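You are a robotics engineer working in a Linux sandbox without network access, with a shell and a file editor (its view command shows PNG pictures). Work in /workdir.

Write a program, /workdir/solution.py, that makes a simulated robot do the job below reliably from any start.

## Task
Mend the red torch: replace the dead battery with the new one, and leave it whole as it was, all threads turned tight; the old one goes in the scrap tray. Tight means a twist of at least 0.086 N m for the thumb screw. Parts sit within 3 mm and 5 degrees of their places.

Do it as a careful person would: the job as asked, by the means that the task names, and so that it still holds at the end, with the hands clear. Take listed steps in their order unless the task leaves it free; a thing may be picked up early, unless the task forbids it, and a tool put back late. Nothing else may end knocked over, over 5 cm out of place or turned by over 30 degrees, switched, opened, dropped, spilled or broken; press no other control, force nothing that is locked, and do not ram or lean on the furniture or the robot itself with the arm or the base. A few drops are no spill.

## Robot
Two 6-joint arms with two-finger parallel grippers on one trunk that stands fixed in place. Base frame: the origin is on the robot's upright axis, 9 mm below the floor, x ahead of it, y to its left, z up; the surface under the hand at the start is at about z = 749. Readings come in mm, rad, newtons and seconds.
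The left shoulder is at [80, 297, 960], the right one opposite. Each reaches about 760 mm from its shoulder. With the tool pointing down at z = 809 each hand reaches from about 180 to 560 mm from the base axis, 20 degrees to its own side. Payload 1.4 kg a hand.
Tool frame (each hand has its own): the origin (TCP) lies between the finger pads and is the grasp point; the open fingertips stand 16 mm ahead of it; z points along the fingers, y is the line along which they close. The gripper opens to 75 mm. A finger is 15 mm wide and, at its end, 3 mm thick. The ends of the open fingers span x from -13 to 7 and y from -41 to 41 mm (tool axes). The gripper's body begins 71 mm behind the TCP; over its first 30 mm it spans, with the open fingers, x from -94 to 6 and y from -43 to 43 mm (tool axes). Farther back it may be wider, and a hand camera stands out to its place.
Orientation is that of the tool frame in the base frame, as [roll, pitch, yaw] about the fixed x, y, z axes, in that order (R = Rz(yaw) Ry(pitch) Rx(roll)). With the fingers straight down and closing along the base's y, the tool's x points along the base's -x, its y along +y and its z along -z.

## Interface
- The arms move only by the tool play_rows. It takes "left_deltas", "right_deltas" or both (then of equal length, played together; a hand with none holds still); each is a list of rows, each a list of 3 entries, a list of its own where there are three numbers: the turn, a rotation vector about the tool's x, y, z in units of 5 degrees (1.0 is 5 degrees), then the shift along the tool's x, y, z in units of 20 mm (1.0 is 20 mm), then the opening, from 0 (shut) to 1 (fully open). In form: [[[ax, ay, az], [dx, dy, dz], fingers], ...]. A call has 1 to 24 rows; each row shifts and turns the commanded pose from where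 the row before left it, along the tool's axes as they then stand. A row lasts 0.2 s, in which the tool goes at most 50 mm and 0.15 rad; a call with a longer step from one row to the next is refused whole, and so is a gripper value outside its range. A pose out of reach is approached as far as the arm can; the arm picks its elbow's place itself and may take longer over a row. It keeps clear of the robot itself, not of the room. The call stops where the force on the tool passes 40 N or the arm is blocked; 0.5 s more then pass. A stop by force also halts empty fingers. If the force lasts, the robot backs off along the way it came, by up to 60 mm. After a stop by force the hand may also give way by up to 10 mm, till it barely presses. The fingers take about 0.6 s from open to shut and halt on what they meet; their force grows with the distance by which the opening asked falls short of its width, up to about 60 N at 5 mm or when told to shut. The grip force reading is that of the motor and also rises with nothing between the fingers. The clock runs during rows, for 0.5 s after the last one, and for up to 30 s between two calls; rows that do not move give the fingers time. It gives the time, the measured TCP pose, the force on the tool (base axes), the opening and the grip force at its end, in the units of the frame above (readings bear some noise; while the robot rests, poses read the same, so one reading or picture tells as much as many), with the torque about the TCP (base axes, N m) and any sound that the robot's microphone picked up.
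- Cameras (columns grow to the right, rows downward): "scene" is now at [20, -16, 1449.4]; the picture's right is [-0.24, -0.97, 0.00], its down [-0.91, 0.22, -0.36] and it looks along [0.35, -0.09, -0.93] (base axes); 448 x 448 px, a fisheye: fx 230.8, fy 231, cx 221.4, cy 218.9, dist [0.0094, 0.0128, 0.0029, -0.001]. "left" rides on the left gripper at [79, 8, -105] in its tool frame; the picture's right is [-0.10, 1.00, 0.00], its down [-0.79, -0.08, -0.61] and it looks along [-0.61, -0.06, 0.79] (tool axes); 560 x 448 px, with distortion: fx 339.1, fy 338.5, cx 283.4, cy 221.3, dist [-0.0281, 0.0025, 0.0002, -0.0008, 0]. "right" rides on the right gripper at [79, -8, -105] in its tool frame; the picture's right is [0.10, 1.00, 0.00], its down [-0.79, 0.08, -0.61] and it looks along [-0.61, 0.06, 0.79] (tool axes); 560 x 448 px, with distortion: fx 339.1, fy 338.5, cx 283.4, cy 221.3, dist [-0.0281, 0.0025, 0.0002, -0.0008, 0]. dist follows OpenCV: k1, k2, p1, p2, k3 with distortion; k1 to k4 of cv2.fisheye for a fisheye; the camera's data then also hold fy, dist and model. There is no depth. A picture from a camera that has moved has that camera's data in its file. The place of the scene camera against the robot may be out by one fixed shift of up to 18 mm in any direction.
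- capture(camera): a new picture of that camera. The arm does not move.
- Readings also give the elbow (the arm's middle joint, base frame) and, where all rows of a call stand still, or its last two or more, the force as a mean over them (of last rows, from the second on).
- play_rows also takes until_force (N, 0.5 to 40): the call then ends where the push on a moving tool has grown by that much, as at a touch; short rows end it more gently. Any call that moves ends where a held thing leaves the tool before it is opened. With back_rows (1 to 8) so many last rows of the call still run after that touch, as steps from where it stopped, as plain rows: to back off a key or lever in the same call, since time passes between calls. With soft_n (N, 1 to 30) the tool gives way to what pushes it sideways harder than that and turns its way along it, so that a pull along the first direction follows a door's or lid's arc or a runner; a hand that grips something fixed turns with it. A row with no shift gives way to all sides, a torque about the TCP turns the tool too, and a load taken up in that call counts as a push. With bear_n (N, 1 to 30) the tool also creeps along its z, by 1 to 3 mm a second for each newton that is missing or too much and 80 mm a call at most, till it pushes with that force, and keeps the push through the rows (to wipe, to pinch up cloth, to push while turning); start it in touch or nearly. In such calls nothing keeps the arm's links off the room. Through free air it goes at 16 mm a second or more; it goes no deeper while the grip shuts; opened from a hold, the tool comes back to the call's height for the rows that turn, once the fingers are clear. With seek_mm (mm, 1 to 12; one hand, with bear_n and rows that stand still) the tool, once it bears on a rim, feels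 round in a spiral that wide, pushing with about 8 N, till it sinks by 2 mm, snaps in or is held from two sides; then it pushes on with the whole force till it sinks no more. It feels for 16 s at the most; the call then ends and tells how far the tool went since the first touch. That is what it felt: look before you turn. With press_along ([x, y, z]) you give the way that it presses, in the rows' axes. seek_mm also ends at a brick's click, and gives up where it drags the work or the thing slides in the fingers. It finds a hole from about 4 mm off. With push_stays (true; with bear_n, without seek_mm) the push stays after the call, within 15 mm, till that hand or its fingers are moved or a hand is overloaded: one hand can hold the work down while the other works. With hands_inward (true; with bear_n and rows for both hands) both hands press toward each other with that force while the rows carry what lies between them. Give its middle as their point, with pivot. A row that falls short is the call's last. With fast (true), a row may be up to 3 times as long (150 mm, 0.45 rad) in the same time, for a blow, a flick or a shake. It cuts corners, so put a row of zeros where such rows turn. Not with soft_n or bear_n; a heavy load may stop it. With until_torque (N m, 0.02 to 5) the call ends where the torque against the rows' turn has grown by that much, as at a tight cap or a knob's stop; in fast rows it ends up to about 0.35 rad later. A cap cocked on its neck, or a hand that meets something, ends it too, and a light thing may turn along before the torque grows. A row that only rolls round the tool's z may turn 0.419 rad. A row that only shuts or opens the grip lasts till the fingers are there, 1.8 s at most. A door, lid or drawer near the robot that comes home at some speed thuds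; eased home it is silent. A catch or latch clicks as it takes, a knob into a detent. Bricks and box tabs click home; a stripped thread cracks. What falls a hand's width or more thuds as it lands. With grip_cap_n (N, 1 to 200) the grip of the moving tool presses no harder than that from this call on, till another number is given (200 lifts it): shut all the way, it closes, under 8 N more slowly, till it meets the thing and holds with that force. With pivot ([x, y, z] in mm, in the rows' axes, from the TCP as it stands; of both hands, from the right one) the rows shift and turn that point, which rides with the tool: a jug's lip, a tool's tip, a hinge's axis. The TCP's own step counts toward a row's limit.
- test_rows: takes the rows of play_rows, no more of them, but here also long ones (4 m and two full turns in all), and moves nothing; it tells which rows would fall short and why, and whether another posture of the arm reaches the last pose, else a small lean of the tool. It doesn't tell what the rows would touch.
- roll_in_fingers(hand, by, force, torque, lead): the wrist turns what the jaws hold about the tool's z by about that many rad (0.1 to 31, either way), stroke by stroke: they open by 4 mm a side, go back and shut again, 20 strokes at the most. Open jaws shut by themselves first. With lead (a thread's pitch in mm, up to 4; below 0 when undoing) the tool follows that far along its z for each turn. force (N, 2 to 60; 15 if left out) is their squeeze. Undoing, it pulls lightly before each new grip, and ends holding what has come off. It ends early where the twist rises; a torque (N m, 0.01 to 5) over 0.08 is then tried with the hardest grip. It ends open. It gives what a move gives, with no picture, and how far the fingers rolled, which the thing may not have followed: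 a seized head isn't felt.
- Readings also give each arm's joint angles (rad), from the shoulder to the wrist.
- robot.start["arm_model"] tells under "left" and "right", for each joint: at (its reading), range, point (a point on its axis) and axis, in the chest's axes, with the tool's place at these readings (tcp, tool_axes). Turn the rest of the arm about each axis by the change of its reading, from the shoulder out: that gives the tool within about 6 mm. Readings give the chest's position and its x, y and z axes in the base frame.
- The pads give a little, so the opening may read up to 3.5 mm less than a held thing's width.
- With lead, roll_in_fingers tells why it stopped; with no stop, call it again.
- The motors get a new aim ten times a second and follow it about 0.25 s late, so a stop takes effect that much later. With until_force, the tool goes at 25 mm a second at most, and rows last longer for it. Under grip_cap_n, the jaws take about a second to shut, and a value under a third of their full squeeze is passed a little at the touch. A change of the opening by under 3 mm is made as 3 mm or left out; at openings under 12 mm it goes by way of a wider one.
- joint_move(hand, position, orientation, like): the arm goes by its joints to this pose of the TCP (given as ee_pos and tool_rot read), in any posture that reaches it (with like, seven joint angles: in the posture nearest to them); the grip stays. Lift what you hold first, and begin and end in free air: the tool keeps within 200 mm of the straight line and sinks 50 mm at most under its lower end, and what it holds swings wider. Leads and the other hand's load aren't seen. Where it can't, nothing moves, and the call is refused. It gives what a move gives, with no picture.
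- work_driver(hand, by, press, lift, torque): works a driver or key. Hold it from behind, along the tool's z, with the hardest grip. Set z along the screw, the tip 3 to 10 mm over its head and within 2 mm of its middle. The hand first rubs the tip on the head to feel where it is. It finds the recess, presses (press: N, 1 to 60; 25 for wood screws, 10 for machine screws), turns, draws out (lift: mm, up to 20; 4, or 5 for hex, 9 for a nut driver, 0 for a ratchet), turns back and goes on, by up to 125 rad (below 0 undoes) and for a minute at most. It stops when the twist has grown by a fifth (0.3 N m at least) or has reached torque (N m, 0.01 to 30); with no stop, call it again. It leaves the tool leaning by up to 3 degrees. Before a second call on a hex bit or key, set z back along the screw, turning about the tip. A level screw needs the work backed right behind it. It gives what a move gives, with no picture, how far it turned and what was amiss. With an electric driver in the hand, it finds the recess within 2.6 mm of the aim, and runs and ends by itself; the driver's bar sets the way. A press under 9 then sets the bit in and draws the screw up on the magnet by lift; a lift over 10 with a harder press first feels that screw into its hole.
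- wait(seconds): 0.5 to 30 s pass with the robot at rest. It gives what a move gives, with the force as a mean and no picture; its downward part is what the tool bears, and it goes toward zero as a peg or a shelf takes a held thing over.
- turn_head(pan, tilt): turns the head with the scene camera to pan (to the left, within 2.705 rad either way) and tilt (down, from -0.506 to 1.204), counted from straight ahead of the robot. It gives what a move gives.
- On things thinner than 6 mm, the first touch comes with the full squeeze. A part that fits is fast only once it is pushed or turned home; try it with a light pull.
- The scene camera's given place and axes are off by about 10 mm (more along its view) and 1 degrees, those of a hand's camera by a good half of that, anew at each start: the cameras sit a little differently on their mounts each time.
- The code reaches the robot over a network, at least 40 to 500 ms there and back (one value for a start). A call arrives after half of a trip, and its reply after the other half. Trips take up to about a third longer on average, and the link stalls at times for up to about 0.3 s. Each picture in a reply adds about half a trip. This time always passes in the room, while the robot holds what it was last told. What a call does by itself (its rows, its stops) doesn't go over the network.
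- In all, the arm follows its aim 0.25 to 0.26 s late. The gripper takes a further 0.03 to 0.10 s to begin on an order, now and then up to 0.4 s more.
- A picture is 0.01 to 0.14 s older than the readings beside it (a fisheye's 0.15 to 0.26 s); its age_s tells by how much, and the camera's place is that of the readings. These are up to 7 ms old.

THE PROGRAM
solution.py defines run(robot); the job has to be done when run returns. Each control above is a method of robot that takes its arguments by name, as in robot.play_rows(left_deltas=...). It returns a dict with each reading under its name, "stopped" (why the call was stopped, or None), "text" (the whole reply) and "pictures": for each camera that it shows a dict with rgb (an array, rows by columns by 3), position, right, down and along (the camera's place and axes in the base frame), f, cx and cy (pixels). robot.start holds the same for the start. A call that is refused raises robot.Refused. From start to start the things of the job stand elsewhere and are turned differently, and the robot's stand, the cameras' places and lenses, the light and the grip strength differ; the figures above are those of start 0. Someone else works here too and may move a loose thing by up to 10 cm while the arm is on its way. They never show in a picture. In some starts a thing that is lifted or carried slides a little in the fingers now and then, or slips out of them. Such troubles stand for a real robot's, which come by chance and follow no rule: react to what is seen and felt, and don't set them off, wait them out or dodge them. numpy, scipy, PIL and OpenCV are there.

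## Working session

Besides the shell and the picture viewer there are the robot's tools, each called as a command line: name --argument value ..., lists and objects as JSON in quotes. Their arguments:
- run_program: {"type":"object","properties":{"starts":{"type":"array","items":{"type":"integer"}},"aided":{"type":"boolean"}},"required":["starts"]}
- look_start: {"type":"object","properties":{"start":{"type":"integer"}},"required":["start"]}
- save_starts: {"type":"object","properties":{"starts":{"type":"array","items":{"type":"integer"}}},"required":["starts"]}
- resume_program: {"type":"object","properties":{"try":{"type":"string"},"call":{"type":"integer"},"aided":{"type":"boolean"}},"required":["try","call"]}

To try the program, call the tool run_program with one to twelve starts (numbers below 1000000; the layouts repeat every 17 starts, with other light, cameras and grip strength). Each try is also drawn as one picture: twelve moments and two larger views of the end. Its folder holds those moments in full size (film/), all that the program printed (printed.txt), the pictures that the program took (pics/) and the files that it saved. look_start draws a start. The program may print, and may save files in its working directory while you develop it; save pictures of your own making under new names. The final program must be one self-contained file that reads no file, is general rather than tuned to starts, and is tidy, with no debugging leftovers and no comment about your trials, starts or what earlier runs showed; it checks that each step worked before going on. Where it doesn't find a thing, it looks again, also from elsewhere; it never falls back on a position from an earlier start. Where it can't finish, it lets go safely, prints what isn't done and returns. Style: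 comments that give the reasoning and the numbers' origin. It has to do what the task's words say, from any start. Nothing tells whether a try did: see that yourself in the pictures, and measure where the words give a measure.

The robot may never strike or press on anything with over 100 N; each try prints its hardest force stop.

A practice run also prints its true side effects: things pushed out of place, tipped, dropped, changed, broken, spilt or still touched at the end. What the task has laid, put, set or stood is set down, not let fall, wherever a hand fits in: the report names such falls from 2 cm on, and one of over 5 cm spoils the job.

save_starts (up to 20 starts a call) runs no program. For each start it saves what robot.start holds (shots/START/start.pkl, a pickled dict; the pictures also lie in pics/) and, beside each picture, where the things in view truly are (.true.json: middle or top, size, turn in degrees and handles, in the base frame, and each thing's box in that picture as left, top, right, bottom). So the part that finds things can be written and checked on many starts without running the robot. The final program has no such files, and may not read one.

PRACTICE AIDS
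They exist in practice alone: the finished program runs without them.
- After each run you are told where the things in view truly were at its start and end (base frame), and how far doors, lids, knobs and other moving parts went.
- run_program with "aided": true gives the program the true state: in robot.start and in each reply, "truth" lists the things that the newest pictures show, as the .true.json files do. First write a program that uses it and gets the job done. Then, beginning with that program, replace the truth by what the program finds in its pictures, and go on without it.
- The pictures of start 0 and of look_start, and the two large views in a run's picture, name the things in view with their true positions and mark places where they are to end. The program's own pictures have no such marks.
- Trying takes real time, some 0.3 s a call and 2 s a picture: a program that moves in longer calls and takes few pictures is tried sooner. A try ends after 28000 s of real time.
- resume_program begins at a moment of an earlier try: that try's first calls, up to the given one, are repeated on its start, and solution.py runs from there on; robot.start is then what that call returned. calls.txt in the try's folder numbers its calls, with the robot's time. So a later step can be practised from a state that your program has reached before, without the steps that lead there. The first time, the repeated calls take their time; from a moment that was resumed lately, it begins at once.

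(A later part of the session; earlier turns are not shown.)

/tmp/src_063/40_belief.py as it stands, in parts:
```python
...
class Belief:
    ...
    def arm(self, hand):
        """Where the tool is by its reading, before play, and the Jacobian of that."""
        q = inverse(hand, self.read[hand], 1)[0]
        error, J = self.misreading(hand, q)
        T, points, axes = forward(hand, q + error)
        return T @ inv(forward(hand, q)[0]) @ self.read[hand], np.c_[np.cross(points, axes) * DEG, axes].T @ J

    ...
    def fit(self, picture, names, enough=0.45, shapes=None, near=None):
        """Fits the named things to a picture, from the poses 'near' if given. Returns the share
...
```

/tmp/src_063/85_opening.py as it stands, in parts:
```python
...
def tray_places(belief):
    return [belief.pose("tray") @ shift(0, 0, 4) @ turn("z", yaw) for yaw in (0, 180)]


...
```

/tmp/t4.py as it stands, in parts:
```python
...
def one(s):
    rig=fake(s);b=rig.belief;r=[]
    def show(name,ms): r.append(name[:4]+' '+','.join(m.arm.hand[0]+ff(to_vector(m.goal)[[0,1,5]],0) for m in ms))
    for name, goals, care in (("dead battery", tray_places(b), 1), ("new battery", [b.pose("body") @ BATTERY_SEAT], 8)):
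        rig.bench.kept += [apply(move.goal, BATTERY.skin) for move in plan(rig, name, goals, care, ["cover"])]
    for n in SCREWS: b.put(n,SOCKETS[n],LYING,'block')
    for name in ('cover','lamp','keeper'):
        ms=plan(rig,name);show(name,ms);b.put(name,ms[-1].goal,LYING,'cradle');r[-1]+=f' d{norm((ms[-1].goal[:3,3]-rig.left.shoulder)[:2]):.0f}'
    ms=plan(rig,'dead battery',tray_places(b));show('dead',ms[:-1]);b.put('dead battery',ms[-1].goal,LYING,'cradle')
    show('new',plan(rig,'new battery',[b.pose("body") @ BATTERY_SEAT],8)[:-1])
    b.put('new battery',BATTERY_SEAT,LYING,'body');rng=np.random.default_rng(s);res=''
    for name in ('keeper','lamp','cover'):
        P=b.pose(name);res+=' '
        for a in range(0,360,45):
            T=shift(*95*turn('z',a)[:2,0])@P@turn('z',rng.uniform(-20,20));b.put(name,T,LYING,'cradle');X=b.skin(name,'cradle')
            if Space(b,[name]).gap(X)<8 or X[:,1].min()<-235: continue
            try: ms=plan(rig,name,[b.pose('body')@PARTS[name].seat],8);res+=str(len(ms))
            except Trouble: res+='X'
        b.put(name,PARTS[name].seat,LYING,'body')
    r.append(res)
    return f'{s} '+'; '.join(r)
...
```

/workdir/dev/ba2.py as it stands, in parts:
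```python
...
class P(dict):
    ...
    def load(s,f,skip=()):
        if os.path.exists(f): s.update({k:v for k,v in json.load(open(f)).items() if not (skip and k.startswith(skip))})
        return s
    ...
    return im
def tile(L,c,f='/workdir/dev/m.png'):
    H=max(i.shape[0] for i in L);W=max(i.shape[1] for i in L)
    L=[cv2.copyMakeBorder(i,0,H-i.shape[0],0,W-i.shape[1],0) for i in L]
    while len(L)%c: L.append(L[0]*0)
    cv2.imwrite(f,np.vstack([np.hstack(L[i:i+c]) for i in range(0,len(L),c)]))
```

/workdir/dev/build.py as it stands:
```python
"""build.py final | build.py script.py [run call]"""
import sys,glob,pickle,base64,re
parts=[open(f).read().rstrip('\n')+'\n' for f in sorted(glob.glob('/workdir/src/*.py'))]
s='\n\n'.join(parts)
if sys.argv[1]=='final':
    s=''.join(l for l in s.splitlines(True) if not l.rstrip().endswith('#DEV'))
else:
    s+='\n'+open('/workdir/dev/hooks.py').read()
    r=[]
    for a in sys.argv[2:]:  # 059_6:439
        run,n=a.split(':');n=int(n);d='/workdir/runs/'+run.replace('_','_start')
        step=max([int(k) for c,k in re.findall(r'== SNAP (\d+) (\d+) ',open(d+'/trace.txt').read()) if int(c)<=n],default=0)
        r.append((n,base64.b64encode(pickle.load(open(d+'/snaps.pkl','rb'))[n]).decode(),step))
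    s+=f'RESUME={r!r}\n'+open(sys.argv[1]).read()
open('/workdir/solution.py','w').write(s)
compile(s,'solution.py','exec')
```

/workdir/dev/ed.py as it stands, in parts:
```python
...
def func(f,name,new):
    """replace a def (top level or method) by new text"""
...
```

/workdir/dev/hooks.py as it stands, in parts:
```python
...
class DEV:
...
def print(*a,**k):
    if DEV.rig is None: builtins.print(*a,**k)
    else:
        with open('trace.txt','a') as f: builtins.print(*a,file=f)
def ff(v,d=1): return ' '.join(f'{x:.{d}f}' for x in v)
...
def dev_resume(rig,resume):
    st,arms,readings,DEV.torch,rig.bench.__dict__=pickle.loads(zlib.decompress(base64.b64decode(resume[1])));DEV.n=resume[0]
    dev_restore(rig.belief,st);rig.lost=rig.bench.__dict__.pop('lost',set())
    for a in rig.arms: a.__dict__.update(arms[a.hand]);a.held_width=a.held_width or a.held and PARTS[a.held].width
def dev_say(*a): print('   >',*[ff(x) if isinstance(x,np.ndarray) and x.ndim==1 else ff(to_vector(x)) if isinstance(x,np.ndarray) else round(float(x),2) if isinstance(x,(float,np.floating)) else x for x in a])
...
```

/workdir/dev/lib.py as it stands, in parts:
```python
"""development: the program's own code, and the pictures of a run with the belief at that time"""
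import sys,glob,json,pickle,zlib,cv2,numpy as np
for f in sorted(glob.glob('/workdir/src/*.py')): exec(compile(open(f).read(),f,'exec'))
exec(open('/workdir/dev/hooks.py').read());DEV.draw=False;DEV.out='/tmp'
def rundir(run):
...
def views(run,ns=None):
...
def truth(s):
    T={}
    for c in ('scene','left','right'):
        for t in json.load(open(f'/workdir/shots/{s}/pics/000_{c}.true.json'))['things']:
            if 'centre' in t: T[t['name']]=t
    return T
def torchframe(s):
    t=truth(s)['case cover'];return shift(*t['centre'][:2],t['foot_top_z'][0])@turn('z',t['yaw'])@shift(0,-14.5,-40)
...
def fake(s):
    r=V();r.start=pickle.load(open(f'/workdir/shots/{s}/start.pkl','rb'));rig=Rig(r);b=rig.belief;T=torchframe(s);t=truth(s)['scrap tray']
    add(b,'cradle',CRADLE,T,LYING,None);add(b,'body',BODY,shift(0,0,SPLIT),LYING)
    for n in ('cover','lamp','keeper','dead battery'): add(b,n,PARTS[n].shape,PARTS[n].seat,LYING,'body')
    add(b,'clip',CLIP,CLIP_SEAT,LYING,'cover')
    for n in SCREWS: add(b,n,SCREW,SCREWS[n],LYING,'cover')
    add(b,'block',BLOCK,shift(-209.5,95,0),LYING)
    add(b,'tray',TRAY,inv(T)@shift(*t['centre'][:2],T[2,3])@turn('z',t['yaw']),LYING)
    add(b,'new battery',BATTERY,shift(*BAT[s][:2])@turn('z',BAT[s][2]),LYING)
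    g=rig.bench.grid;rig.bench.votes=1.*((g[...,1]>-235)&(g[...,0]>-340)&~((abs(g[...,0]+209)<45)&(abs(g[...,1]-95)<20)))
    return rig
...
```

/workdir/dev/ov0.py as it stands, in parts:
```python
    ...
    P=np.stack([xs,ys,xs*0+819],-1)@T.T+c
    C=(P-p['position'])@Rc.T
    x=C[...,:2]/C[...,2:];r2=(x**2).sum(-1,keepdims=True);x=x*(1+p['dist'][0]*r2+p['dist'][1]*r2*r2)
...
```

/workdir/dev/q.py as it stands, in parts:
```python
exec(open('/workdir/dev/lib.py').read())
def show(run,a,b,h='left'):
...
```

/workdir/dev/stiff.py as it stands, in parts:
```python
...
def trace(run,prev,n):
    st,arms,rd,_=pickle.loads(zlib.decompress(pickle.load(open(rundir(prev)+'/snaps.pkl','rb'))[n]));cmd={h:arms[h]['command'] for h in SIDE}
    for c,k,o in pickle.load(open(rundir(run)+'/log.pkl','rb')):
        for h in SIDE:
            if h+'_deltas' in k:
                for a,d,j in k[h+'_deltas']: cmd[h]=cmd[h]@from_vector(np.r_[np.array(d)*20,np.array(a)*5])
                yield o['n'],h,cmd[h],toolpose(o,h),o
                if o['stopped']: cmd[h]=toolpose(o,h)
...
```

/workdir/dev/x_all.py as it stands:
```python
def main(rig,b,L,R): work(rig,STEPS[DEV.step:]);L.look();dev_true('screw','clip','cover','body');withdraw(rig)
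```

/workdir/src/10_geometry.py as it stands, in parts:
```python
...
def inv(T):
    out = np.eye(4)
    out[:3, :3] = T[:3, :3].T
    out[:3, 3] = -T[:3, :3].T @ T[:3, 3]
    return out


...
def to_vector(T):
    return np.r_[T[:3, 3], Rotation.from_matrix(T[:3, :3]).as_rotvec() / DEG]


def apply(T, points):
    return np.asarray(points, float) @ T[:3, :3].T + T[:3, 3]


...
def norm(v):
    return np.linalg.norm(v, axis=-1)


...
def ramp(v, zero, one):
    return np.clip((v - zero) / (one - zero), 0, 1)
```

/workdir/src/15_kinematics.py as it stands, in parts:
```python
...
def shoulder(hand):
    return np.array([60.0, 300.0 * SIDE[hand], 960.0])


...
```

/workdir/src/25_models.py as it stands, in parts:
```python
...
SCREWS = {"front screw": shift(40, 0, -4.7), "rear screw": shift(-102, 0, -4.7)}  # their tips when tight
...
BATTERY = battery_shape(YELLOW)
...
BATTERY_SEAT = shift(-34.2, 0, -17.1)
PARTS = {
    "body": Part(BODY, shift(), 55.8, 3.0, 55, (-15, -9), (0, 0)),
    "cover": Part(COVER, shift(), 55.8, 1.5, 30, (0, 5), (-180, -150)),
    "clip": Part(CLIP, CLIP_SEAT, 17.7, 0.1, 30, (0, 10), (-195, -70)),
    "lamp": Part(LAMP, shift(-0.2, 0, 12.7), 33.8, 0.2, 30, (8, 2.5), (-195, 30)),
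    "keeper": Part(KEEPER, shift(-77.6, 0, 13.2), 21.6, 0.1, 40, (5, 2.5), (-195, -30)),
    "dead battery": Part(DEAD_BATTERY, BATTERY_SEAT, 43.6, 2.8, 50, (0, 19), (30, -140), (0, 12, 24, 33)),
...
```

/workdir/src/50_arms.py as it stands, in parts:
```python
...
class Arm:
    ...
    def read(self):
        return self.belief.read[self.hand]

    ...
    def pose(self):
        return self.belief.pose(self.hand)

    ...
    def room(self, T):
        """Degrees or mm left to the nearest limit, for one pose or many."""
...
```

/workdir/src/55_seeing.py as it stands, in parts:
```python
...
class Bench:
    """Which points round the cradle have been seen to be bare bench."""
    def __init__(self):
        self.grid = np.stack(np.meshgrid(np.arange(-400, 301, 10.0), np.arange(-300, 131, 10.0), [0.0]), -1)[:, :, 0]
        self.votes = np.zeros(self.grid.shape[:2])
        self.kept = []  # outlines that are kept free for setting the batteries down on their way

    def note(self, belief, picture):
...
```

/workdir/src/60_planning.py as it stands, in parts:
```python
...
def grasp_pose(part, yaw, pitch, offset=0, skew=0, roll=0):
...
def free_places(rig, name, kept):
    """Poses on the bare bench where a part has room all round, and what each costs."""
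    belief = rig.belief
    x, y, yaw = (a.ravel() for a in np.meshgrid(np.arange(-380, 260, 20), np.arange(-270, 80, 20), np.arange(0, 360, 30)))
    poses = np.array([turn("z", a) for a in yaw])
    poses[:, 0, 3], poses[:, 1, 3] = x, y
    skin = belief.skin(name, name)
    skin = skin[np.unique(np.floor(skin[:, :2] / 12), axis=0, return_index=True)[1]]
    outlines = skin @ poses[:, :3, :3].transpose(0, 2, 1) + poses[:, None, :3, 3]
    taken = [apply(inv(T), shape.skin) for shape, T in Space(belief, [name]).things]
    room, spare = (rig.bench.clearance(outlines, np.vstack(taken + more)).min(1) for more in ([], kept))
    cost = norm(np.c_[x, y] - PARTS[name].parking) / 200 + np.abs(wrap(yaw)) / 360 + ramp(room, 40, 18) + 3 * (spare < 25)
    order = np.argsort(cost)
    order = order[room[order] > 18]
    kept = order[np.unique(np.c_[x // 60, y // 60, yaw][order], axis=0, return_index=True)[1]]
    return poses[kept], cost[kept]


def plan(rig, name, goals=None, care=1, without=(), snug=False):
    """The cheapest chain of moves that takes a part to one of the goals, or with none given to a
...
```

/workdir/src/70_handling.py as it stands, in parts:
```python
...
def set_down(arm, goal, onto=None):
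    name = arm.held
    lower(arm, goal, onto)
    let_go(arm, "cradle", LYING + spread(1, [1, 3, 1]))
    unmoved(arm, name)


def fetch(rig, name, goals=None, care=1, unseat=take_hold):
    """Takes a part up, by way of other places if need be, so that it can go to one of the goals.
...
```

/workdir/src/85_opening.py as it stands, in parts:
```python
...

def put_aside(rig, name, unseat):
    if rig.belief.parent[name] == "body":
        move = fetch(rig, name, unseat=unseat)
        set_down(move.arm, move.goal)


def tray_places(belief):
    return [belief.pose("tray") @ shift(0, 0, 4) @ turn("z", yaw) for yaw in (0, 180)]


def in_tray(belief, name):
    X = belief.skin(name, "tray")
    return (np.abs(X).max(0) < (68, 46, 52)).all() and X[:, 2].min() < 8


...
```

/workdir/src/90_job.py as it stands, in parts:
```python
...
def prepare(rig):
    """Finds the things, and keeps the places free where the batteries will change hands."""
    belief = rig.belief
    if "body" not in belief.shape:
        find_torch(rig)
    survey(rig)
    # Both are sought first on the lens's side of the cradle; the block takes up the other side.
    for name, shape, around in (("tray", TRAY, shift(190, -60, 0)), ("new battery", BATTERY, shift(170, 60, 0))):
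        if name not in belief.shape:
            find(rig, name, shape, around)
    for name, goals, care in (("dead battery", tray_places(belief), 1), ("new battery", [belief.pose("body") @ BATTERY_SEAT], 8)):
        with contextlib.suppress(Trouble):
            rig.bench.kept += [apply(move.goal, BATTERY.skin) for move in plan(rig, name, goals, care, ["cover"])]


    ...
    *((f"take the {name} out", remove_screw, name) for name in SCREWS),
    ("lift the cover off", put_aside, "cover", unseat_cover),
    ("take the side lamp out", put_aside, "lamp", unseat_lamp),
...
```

```bash
cd /workdir && cat > /tmp/top.py <<'E'
exec(open('/workdir/dev/lib.py').read())
out=[]
for s in (0,2,5,9,10,13):
    st=pickle.load(open(f'/workdir/shots/{s}/start.pkl','rb'));p=st['pictures']['scene'];T=torchframe(s)
    xs,ys=np.arange(-560,400,2.),np.arange(380,-300,-2.)
    G=np.stack(np.meshgrid(xs,ys,[0.]),-1)[:,:,0];X=(apply(T,G)-p['position'])@np.c_[p['right'],p['down'],p['along']]
    K=np.array([[p['f'],0,p['cx']],[0,p['fy'],p['cy']],[0,0,1.]])
    u=cv2.fisheye.projectPoints(X.reshape(-1,1,3),np.zeros(3),np.zeros(3),K,np.array(p['dist'],float))[0].reshape(*G.shape[:2],2)
    im=cv2.remap(np.ascontiguousarray(p['rgb'][...,::-1]),u.astype(np.float32),None,cv2.INTER_CUBIC)
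    for x in range(-500,400,100):
        for y in range(-200,400,100): cv2.circle(im,(int((x+560)/2),int((380-y)/2)),1+2*(x==0==y),(0,255,255),-1)
    sh=apply(inv(T),shoulder('left'));cv2.circle(im,(int((sh[0]+560)/2),int((380-sh[1])/2)),150,(0,255,0),1)
    cv2.putText(im,str(s),(5,20),0,.7,(0,0,255),2);out.append(im)
cv2.imwrite('/workdir/dev/m.png',np.vstack([np.hstack(out[:3]),np.hstack(out[3:])]))
for s in range(17):
    T=torchframe(s);print(s,'; '.join(f"{n[:9]} {ff(apply(inv(T),t['centre'])[:2],0)}" for n,t in truth(s).items() if not any(w in n for w in('case','screw','clip','battery','tray','lamp','keeper'))),end=' | ')
E
python3 /tmp/top.py
```

```text
0 torch bod 0 14; leaflet 26 318; brown mai -474 82 | 1 torch bod 0 14; leaflet -80 308 | 2 brown mai -473 88; brown mai -568 167; brown mai -569 88; leaflet -583 357; brown mai -386 -77; brown mai -664 89; torch bod 0 14; brown mai -672 7; brown mai -571 -158 | 3 torch bod -0 14; brown mai -474 84; brown mai -569 3; brown mai -569 -81; brown mai -570 84 | 4 torch bod -0 14; brown mai -474 87 | 5 torch bod 0 14; leaflet -74 281; brown mai -474 82 | 6 torch bod 0 14; brown mai -473 89 | 7 torch bod 0 15; brown mai -568 168; leaflet -5 287; brown mai -568 90; brown mai -569 9; brown mai -663 91; brown mai -569 -74; brown mai -671 8 | 8 torch bod -0 14; leaflet 7 319 | 9 torch bod -0 15; leaflet -23 301 | 10 brown mai -454 -79; brown mai -569 -79; brown mai -419 -79; brown mai -467 -161; brown mai -467 3; brown mai -568 -161; brown mai -385 -79; brown mai -569 5; brown mai -474 85; brown mai -569 85 | 11 torch bod 0 15; brown mai -387 -76; leaflet -69 321; brown mai -474 89 | 12 torch bod 0 15; brown mai -384 -80; brown mai -474 84 | 13 torch bod -0 14; brown mai -474 83 | 14 torch bod 0 14; leaflet 78 270 | 15 torch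 bod 0 14; brown mai -473 86 | 16 torch bod 0 14; leaflet -27 313 | 
```

View /workdir/dev/m.png

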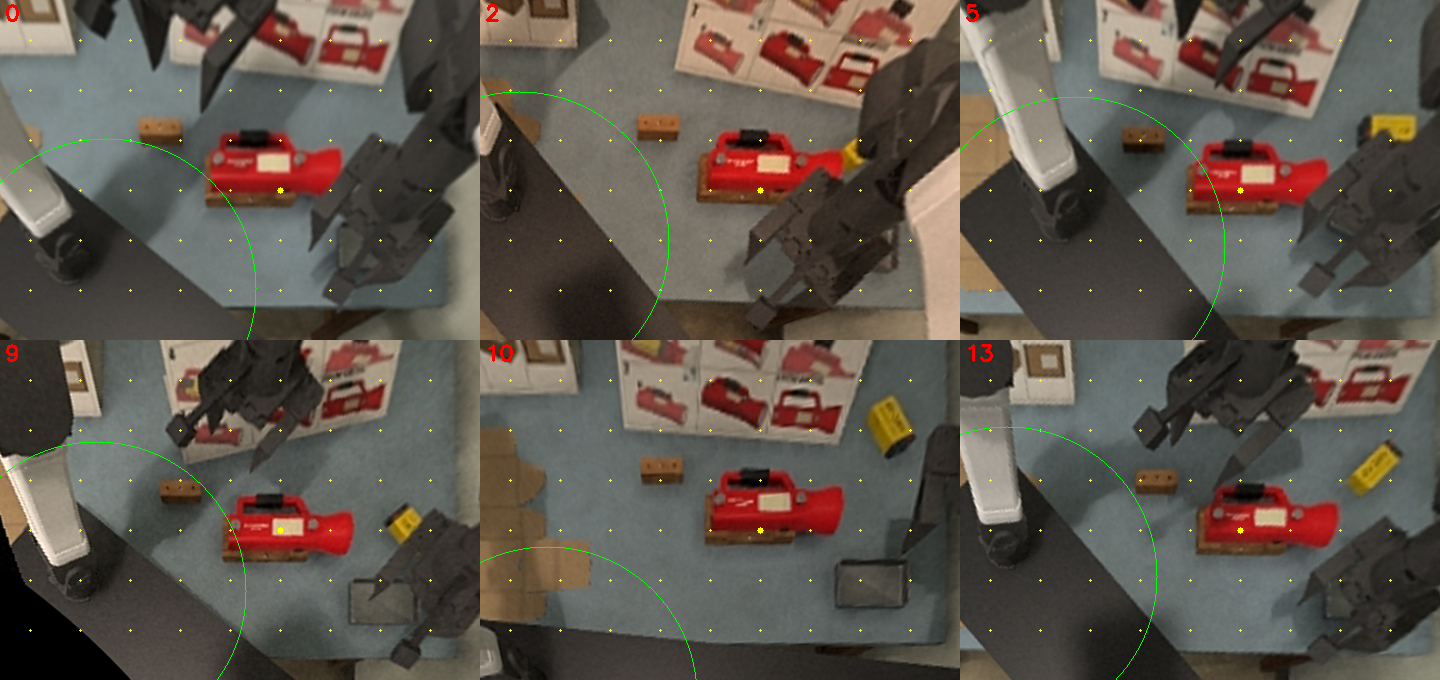

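```bash
cd /workdir && cat > /tmp/e4.py <<'E'
from dev.ed import *
sub('55','np.arange(-400, 301, 10.0), np.arange(-300, 131, 10.0)','np.arange(-440, 301, 10.0), np.arange(-300, 401, 10.0)')
sub('60','np.arange(-270, 80, 20)','np.arange(-270, 300, 20)')
sub('60','''    order = np.argsort(cost)
''','''    # Someone may shift a part by 10 cm, and no hand gets nearer than about 20 cm to its shoulder.
    cost += sum(2 * ramp(norm(np.c_[x, y] - arm.shoulder[:2]), 330, 230) for arm in rig.arms)
    order = np.argsort(cost)
''')
sub('25','30, (0, 5), (-180, -150))','30, (0, 5), (-280, 200))')
sub('25','30, (0, 10), (-195, -70))','30, (0, 10), (0, -120))')
sub('25','(8, 2.5), (-195, 30))','(8, 2.5), (-40, 130))')
sub('25','(5, 2.5), (-195, -30))','(5, 2.5), (-120, 130))')
E
PYTHONPATH=. python3 /tmp/e4.py; ls -d runs/058* | wc -l; cat > /tmp/votes.py <<'E'
exec(open('/workdir/dev/lib.py').read())
DEV.verbose=False
import multiprocessing
def one(s):
    B=Bench();vs=[v for v in views(f'058_{s}') if 'body' in v.b.shape][:8]
    for v in vs:
        v.b.fit(v.pic,['cradle','block','body','cover','clip',*SCREWS]);B.note(v.b,v.pic)
    return B.votes
S=sorted(int(d.split('start')[1]) for d in glob.glob('/workdir/runs/058*'))
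with multiprocessing.Pool(2) as p: R=dict(zip(S,p.map(one,S)))
pickle.dump(R,open('/workdir/dev/votes.pkl','wb'))
ims=[]
for s,v in R.items():
    im=np.where(v[...,None]>0,[200,255,200],np.where(v[...,None]<0,[80,80,255],[90,90,90])).astype(np.uint8)[::-1];im=cv2.resize(im,None,fx=3,fy=3,interpolation=0)
    cv2.putText(im,str(s),(5,200),0,.6,(255,255,0),2);ims.append(np.pad(im,((1,1),(1,1),(0,0))))
ims+=[ims[0]*0]*(-len(ims)%6)
cv2.imwrite('/workdir/dev/m.png',np.vstack([np.hstack(ims[i:i+6]) for i in range(0,len(ims),6)]))
E
OMP_NUM_THREADS=1 python3 /tmp/votes.py
```

```text
8
```

View /workdir/dev/m.png

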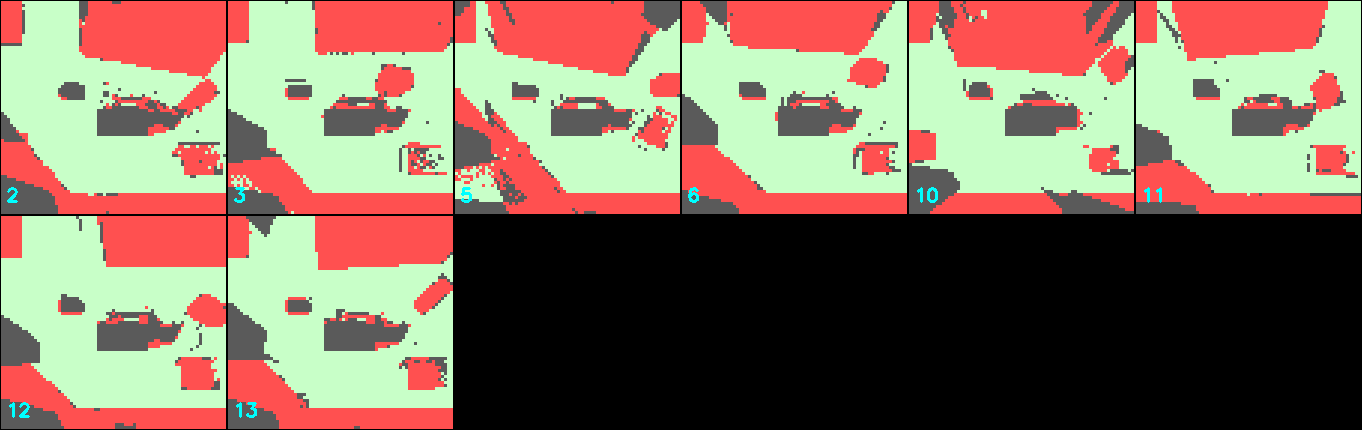

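```bash
cd /workdir && python3 - <<'E'
s=open('/tmp/votes.py').read()
s=s.replace("views(f'058_{s}')","views(RUNS[s],range(60))").replace("S=sorted(int(d.split('start')[1]) for d in glob.glob('/workdir/runs/058*'))","""RUNS={}
for d in sorted(glob.glob('/workdir/runs/0[4-6]*')):
    t=open(d+'/trace.txt').read(20000) if os.path.exists(d+'/trace.txt') else ''
    if 'resumed' not in t and 'spot tray' in t: RUNS[int(d.split('start')[1])]=d[14:17]+'_'+d.split('start')[1]
S=sorted(RUNS);print(RUNS)""")
open('/tmp/votes.py','w').write(s)
s=open('/workdir/dev/lib.py').read()
s=s.replace("g=rig.bench.grid;rig.bench.votes=1.*((g[...,1]>-235)&(g[...,0]>-340)&~((abs(g[...,0]+209)<45)&(abs(g[...,1]-95)<20)))","x,y,_=np.moveaxis(rig.bench.grid,-1,0);rig.bench.votes=pickle.load(open('/workdir/dev/votes.pkl','rb')).get(s,1.*((y>-235)&(x>-360)&((y<170)|(x<-220))))")
open('/workdir/dev/lib.py','w').write(s)
s=open('/workdir/dev/hooks.py').read()
s=s.replace("    for a in rig.arms: a.__dict__.update","    if rig.bench.votes.shape[0]<50: rig.bench.grid=Bench().grid;rig.bench.votes=np.pad(rig.bench.votes,((0,27),(4,0)))\n    for a in rig.arms: a.__dict__.update")
open('/workdir/dev/hooks.py','w').write(s)
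E
OMP_NUM_THREADS=1 python3 /tmp/votes.py; time OMP_NUM_THREADS=1 python3 /tmp/t4.py
```

```text
{0: '063_0', 4: '049_4', 8: '049_8', 1: '063_1', 10: '063_10', 3: '063_3', 5: '059_5', 6: '059_6', 7: '054_7', 9: '054_9', 11: '063_11', 12: '059_12', 13: '063_13', 2: '059_2', 14: '063_14', 15: '063_15'}
0 cove l-320 190 60 d388; lamp l-40 150 0 d463; keep l-120 130 90 d397; dead l20 -150 0; new r40 -130 0;  111 2221121 111121
1 cove l-320 90 120 d290; lamp l-40 150 0 d479; keep l-160 170 60 d422; dead l40 -150 0; new r40 -130 0;  11111 2221121 111X11
2 cove l-300 190 60 d344; lamp l-140 -110 0 d341; keep l-140 170 0 d437; dead l-20 -150 0; new r-20 -130 0;  121112 112221 111111
3 cove l-300 190 60 d356; lamp l-40 150 0 d465; keep l-120 130 -60 d393; dead l20 -130 0; new l40 -130 0;  111 2221121 11121
4 cove l-260 210 30 d400; lamp l-80 170 0 d491; keep l-160 170 0 d431; dead l20 -150 60; new r-20 -130 0;  11 222112 11111
5 cove l40 -150 0 d372; lamp l-340 190 120 d304; keep l-20 130 0 d394; dead ; new l220 -170 150,r240 -170 -30;  1111111 1111XXX 12
6 cove l-60 -150 0 d419; lamp l-80 170 0 d483; keep l-180 190 0 d419; dead l-180 -10 -90; new l-300 190 0;  11111 2211111 1
7 cove l-320 130 90 d236; lamp l-120 150 -30 d381; keep l-220 190 0 d339; dead l40 -150 0; new l40 -130 0;  11 111121 11XX2
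8 cove l-240 170 0 d284; lamp l120 110 120 d512; keep l-80 190 30 d391; dead l40 -130 0; new ;  111111 2111 11111
9 cove l-320 130 90 d258; lamp l20 150 0 d474; keep l-80 150 0 d396; dead l40 -150 0; new r40 -150 0;  11111 2221122 112XX
10 cove l-320 90 120 d437; lamp l-120 -110 0 d379; keep l-180 10 90 d423; dead l0 -110 0; new r0 -110 0;  111 111111 111111
11 cove l-340 110 90 d320; lamp l-80 150 0 d471; keep l-80 -90 0 d329; dead l40 -150 0; new r20 -130 90;  11211 222111 11121
12 cove l-280 190 30 d373; lamp l-80 150 0 d480; keep l-160 170 0 d432; dead l20 -130 60; new l20 -130 -120;  12 22112 111111
13 cove l-280 210 60 d356; lamp l-40 150 -30 d490; keep l-120 150 -60 d422; dead l-20 -130 0; new l-20 -150 -30;  11122 2211121 11111
14 cove l-280 210 60 d370; lamp l-180 170 0 d387; keep l-80 -90 0 d346; dead l20 -150 0; new l40 -130 -90;  11211 111 11111
15 cove l-280 210 30 d363; lamp l-140 -110 0 d355; keep l-140 150 -60 d424; dead l-20 -130 30; new r-20 -110 0;  11122 112211 111111
16 cove l-60 -150 0 d344; lamp l-280 210 90 d338; keep l-120 110 60 d354; dead ; new ;  11111 111111 2
real	0m39.692s
user	1m12.851s
sys	0m3.026s
```

```bash
cd /workdir && cat > /tmp/e5.py <<'E'
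from dev.ed import *
sub('25','(8, 2.5), (-40, 130))','(8, 2.5), (-110, 130))')
sub('25','(5, 2.5), (-120, 130))','(5, 2.5), (-150, 100))')
E
PYTHONPATH=. python3 /tmp/e5.py; sed -e 's/^def dev_say.*//; s/^with multi.*/for s in sys.argv[1:]: one(int(s))/; s/range(0,360,45)/()/' /tmp/t4.py > /tmp/t5.py; python3 /tmp/t5.py 5 6 | sed -E "s/   > plan //; s/[(),']//g"; for s in 5 6; do grep -h -E '> plan' runs/059_start$s/trace.txt | sed -E "s/   > plan //; s/[(),']//g" | awk '!s[$1$2]++' | head -3; done
```

```text
dead battery left 0 0 0 0 0 40 212 -23 -116
new battery left 180 36 0 0 0 12 60 -130 -90 left 0 0 0  37 -34 0 0
cover left 0 0 0 0 0 44 40 -150 0
lamp left 0 0 0 0 0 41 -340 190 120
keeper left 0 0 0 0 0 31 -20 130 0
dead battery left 0 0 0 0 0 40 212 -23 -116
new battery left 180 36 0 0 0 12 220 -170 150 right 0 4 0  14 240 -170 -30 left 0 24 0  12 -34 0 0
dead battery left 0 0 0 0 0 24 -20 -130 0 right 0 0 0  37 195 -127 -0
new battery left 0 56 12 10 0 13 -20 -130 0 left 0 0 0  27 -34 -0 0
cover left 0 4 0 0 0 10 -60 -150 0
lamp left 0 8 0 0 0 18 -100 150 30
keeper left 0 0 0 0 0 31 -180 190 0
dead battery left 0 0 0 0 0 24 -180 -10 -90 right 180 12 0  11 195 -127 180
new battery left 0 56 12 10 0 13 -300 190 0 left 0 0 0  42 -34 -0 0
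dead battery left 0 0 0 0 0 41 40 -150 0 left 0 20 0  30 208 -27 64
new battery left 180 36 0 0 0 15 20 -130 -90 left 0 0 0  38 -34 -0 -0
cover left 0 0 0 0 0 42 40 -150 0
dead battery left 0 0 0 0 0 23 -20 -150 0 right 0 0 0  35 197 -126 -0
new battery left 0 56 0 10 0 10 -20 -130 0 left 0 0 0  26 -34 0 -0
cover left 0 4 0 0 0 7 -60 -150 0
```

```bash
cd /workdir && cat > /tmp/t6.py <<'E'
exec(open('/workdir/dev/lib.py').read())
for s in (5,6):
    rig=fake(s);P,c=free_places(rig,'cover',[])
    for i in np.argsort(c)[:6]:
        T=P[i]@grasp_pose(PARTS['cover'],0,0);print(s,ff(to_vector(P[i])[[0,1,5]],0),round(c[i],1),round(rig.left.room(T)),end=' | ')
    print()
E
python3 /tmp/t6.py
```

```text
5 40 -150 0 2.6 44 | 5 60 -170 0 3.0 43 | 5 0 -110 180 3.1 -61 | 5 120 -170 0 3.2 30 | 5 20 -130 180 3.3 -59 | 5 60 -130 180 6.8 -59 | 
6 -60 -150 0 2.1 38 | 6 -80 -110 180 2.3 -61 | 6 -60 -130 180 2.5 -58 | 6 -80 -150 0 2.6 29 | 6 -140 -110 150 2.6 -29 | 6 -60 -110 180 2.6 -61 | 
```

View /workdir/dev/m.png

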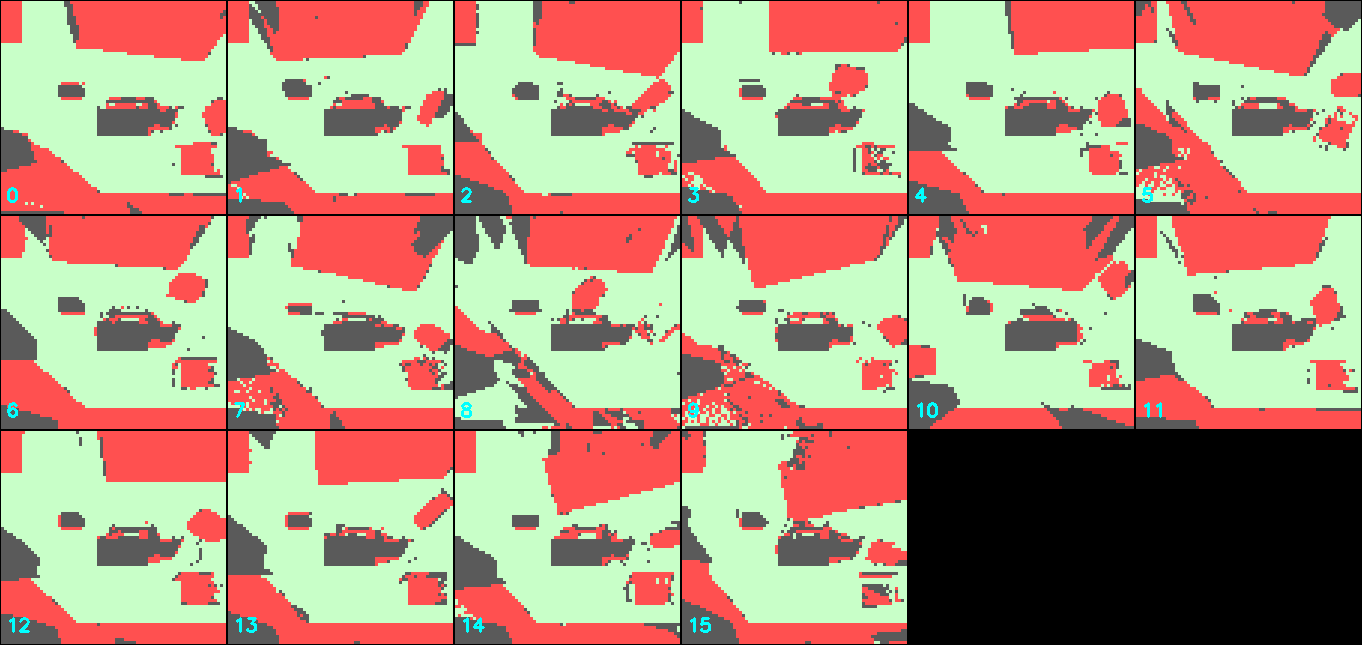

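```bash
cd /workdir && cat > /tmp/e6.py <<'E'
from dev.ed import *
sub('60','np.arange(0, 360, 30)))','np.arange(0, 360, 15)))')
sub('60','np.c_[x // 60, y // 60, yaw][order]','np.c_[x // 60, y // 60, yaw // 30][order]')
sub('90','''    for name, goals, care in (("dead battery", tray_places(belief), 1), ("new battery", [belief.pose("body") @ BATTERY_SEAT], 8)):
        with contextlib.suppress(Trouble):
            rig.bench.kept += [apply(move.goal, BATTERY.skin) for move in plan(rig, name, goals, care, ["cover"])]
''','')
sub('90','''    """Finds the things, and keeps the places free where the batteries will change hands."""
''','')
func('85','put_aside','''
def put_aside(rig, name, unseat):
    """Moves a part from the torch to the bench, clear of the places where the batteries will change hands."""
    belief = rig.belief
    if belief.parent[name] != "body":
        return
    rig.bench.kept = []
    for battery, goals, care in (("dead battery", tray_places(belief), 1),
                                 ("new battery", [belief.pose("body") @ BATTERY_SEAT], 8)):
        with contextlib.suppress(Trouble):
            rig.bench.kept += [apply(move.goal, BATTERY.skin) for move in plan(rig, battery, goals, care, [name])]
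    move = fetch(rig, name, unseat=unseat)
    set_down(move.arm, move.goal)
''')
s=open('/tmp/t4.py').read()
a=s.index("    for name, goals, care");b=s.index("    for n in SCREWS")
s=s[:a]+s[b:]
s=s.replace("        ms=plan(rig,name);show","""        rig.bench.kept=[apply(move.goal, BATTERY.skin) for n, goals, care in (("dead battery", tray_places(b), 1), ("new battery", [b.pose("body") @ BATTERY_SEAT], 8)) for move in plan(rig, n, goals, care, [name])]
        ms=plan(rig,name);show""")
open('/workdir/dev/park.py','w').write(s)
E
PYTHONPATH=. python3 /tmp/e6.py; time OMP_NUM_THREADS=1 python3 dev/park.py
```

```text
0 cove l-320 170 75 d368; lamp l-100 150 0 d425; keep l-200 190 0 d413; dead l20 -150 0; new r40 -150 0;  111 121111 111121
1 cove l-340 110 105 d307; lamp l-40 150 0 d479; keep l-120 90 45 d381; dead l40 -130 0; new r20 -150 0;  1111 2221121 111X11
2 cove l-300 170 75 d327; lamp l-160 170 -15 d421; keep l-180 10 -60 d321; dead l-20 -130 0; new r-20 -150 0;  2111 1112 111111
3 cove l-300 190 45 d356; lamp l-100 150 0 d421; keep l-180 190 0 d404; dead l40 -150 0; new l20 -150 0;  11 12111 11122
4 cove l-280 210 45 d390; lamp l-100 170 0 d476; keep l-200 30 0 d313; dead l-20 -150 0; new r-20 -130 0;  1111 121112 11111
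5 cove l40 -150 0 d372; lamp l-20 130 -15 d394; keep l-160 170 0 d331; dead ; new l-340 190 -30;  111112 11111 12
6 cove l-60 -150 0 d419; lamp l-200 190 0 d405; keep l-300 190 0 d345; dead l-200 -10 -75; new l-80 170 -15;  111111 111111 1
7 cove l-320 130 90 d236; lamp l-120 150 -30 d381; keep l-220 190 0 d339; dead l20 -150 0; new l40 -150 0;  11 111121 11XX2
8 cove l-240 170 0 d284; lamp l120 110 120 d512; keep l-80 190 30 d391; dead l40 -150 0; new ;  111111 2111 11111
9 cove l-320 130 90 d258; lamp l-20 150 15 d442; keep l-120 130 0 d354; dead l20 -130 0; new r20 -130 0;  111 1211121 112XX
10 cove l-340 110 105 d452; lamp l-200 10 0 d411; keep l-180 -70 0 d361; dead l0 -110 0; new r0 -110 0;  21111 11 111111
11 cove l-340 130 105 d340; lamp l-100 150 0 d459; keep l-200 30 0 d302; dead l40 -130 0; new r20 -130 30;  111 222112 11111
12 cove l-280 190 30 d373; lamp l-100 150 0 d464; keep l-200 30 0 d314; dead l-20 -130 0; new l20 -130 -105;  1111 22121 111111
13 cove l-280 210 60 d356; lamp l-100 150 0 d439; keep l-180 190 -60 d402; dead l-20 -150 0; new l20 -130 -15;  1 121121 11111
14 cove l-280 210 60 d370; lamp l-180 190 105 d403; keep l-80 -90 0 d346; dead l40 -150 0; new l40 -130 -105;  11211 111 11111
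15 cove l-280 210 30 d363; lamp l-160 170 -15 d419; keep l-180 10 -60 d327; dead l-20 -130 30; new r-20 -110 0;  2111 112 111111
16 cove l-60 -150 0 d344; lamp l-280 210 75 d338; keep l-120 110 60 d354; dead ; new ;  11111 1111111 2
real	1m7.341s
user	2m0.561s
sys	0m7.298s
```

```bash
cd /workdir && python3 dev/build.py dev/x_all.py 059_2:234 && rm -rf /tmp/src_064 && cp -r src /tmp/src_064; df -h /workdir | tail -1
```

```text
/dev/vda        252G  3.8G   78G   5% /
```

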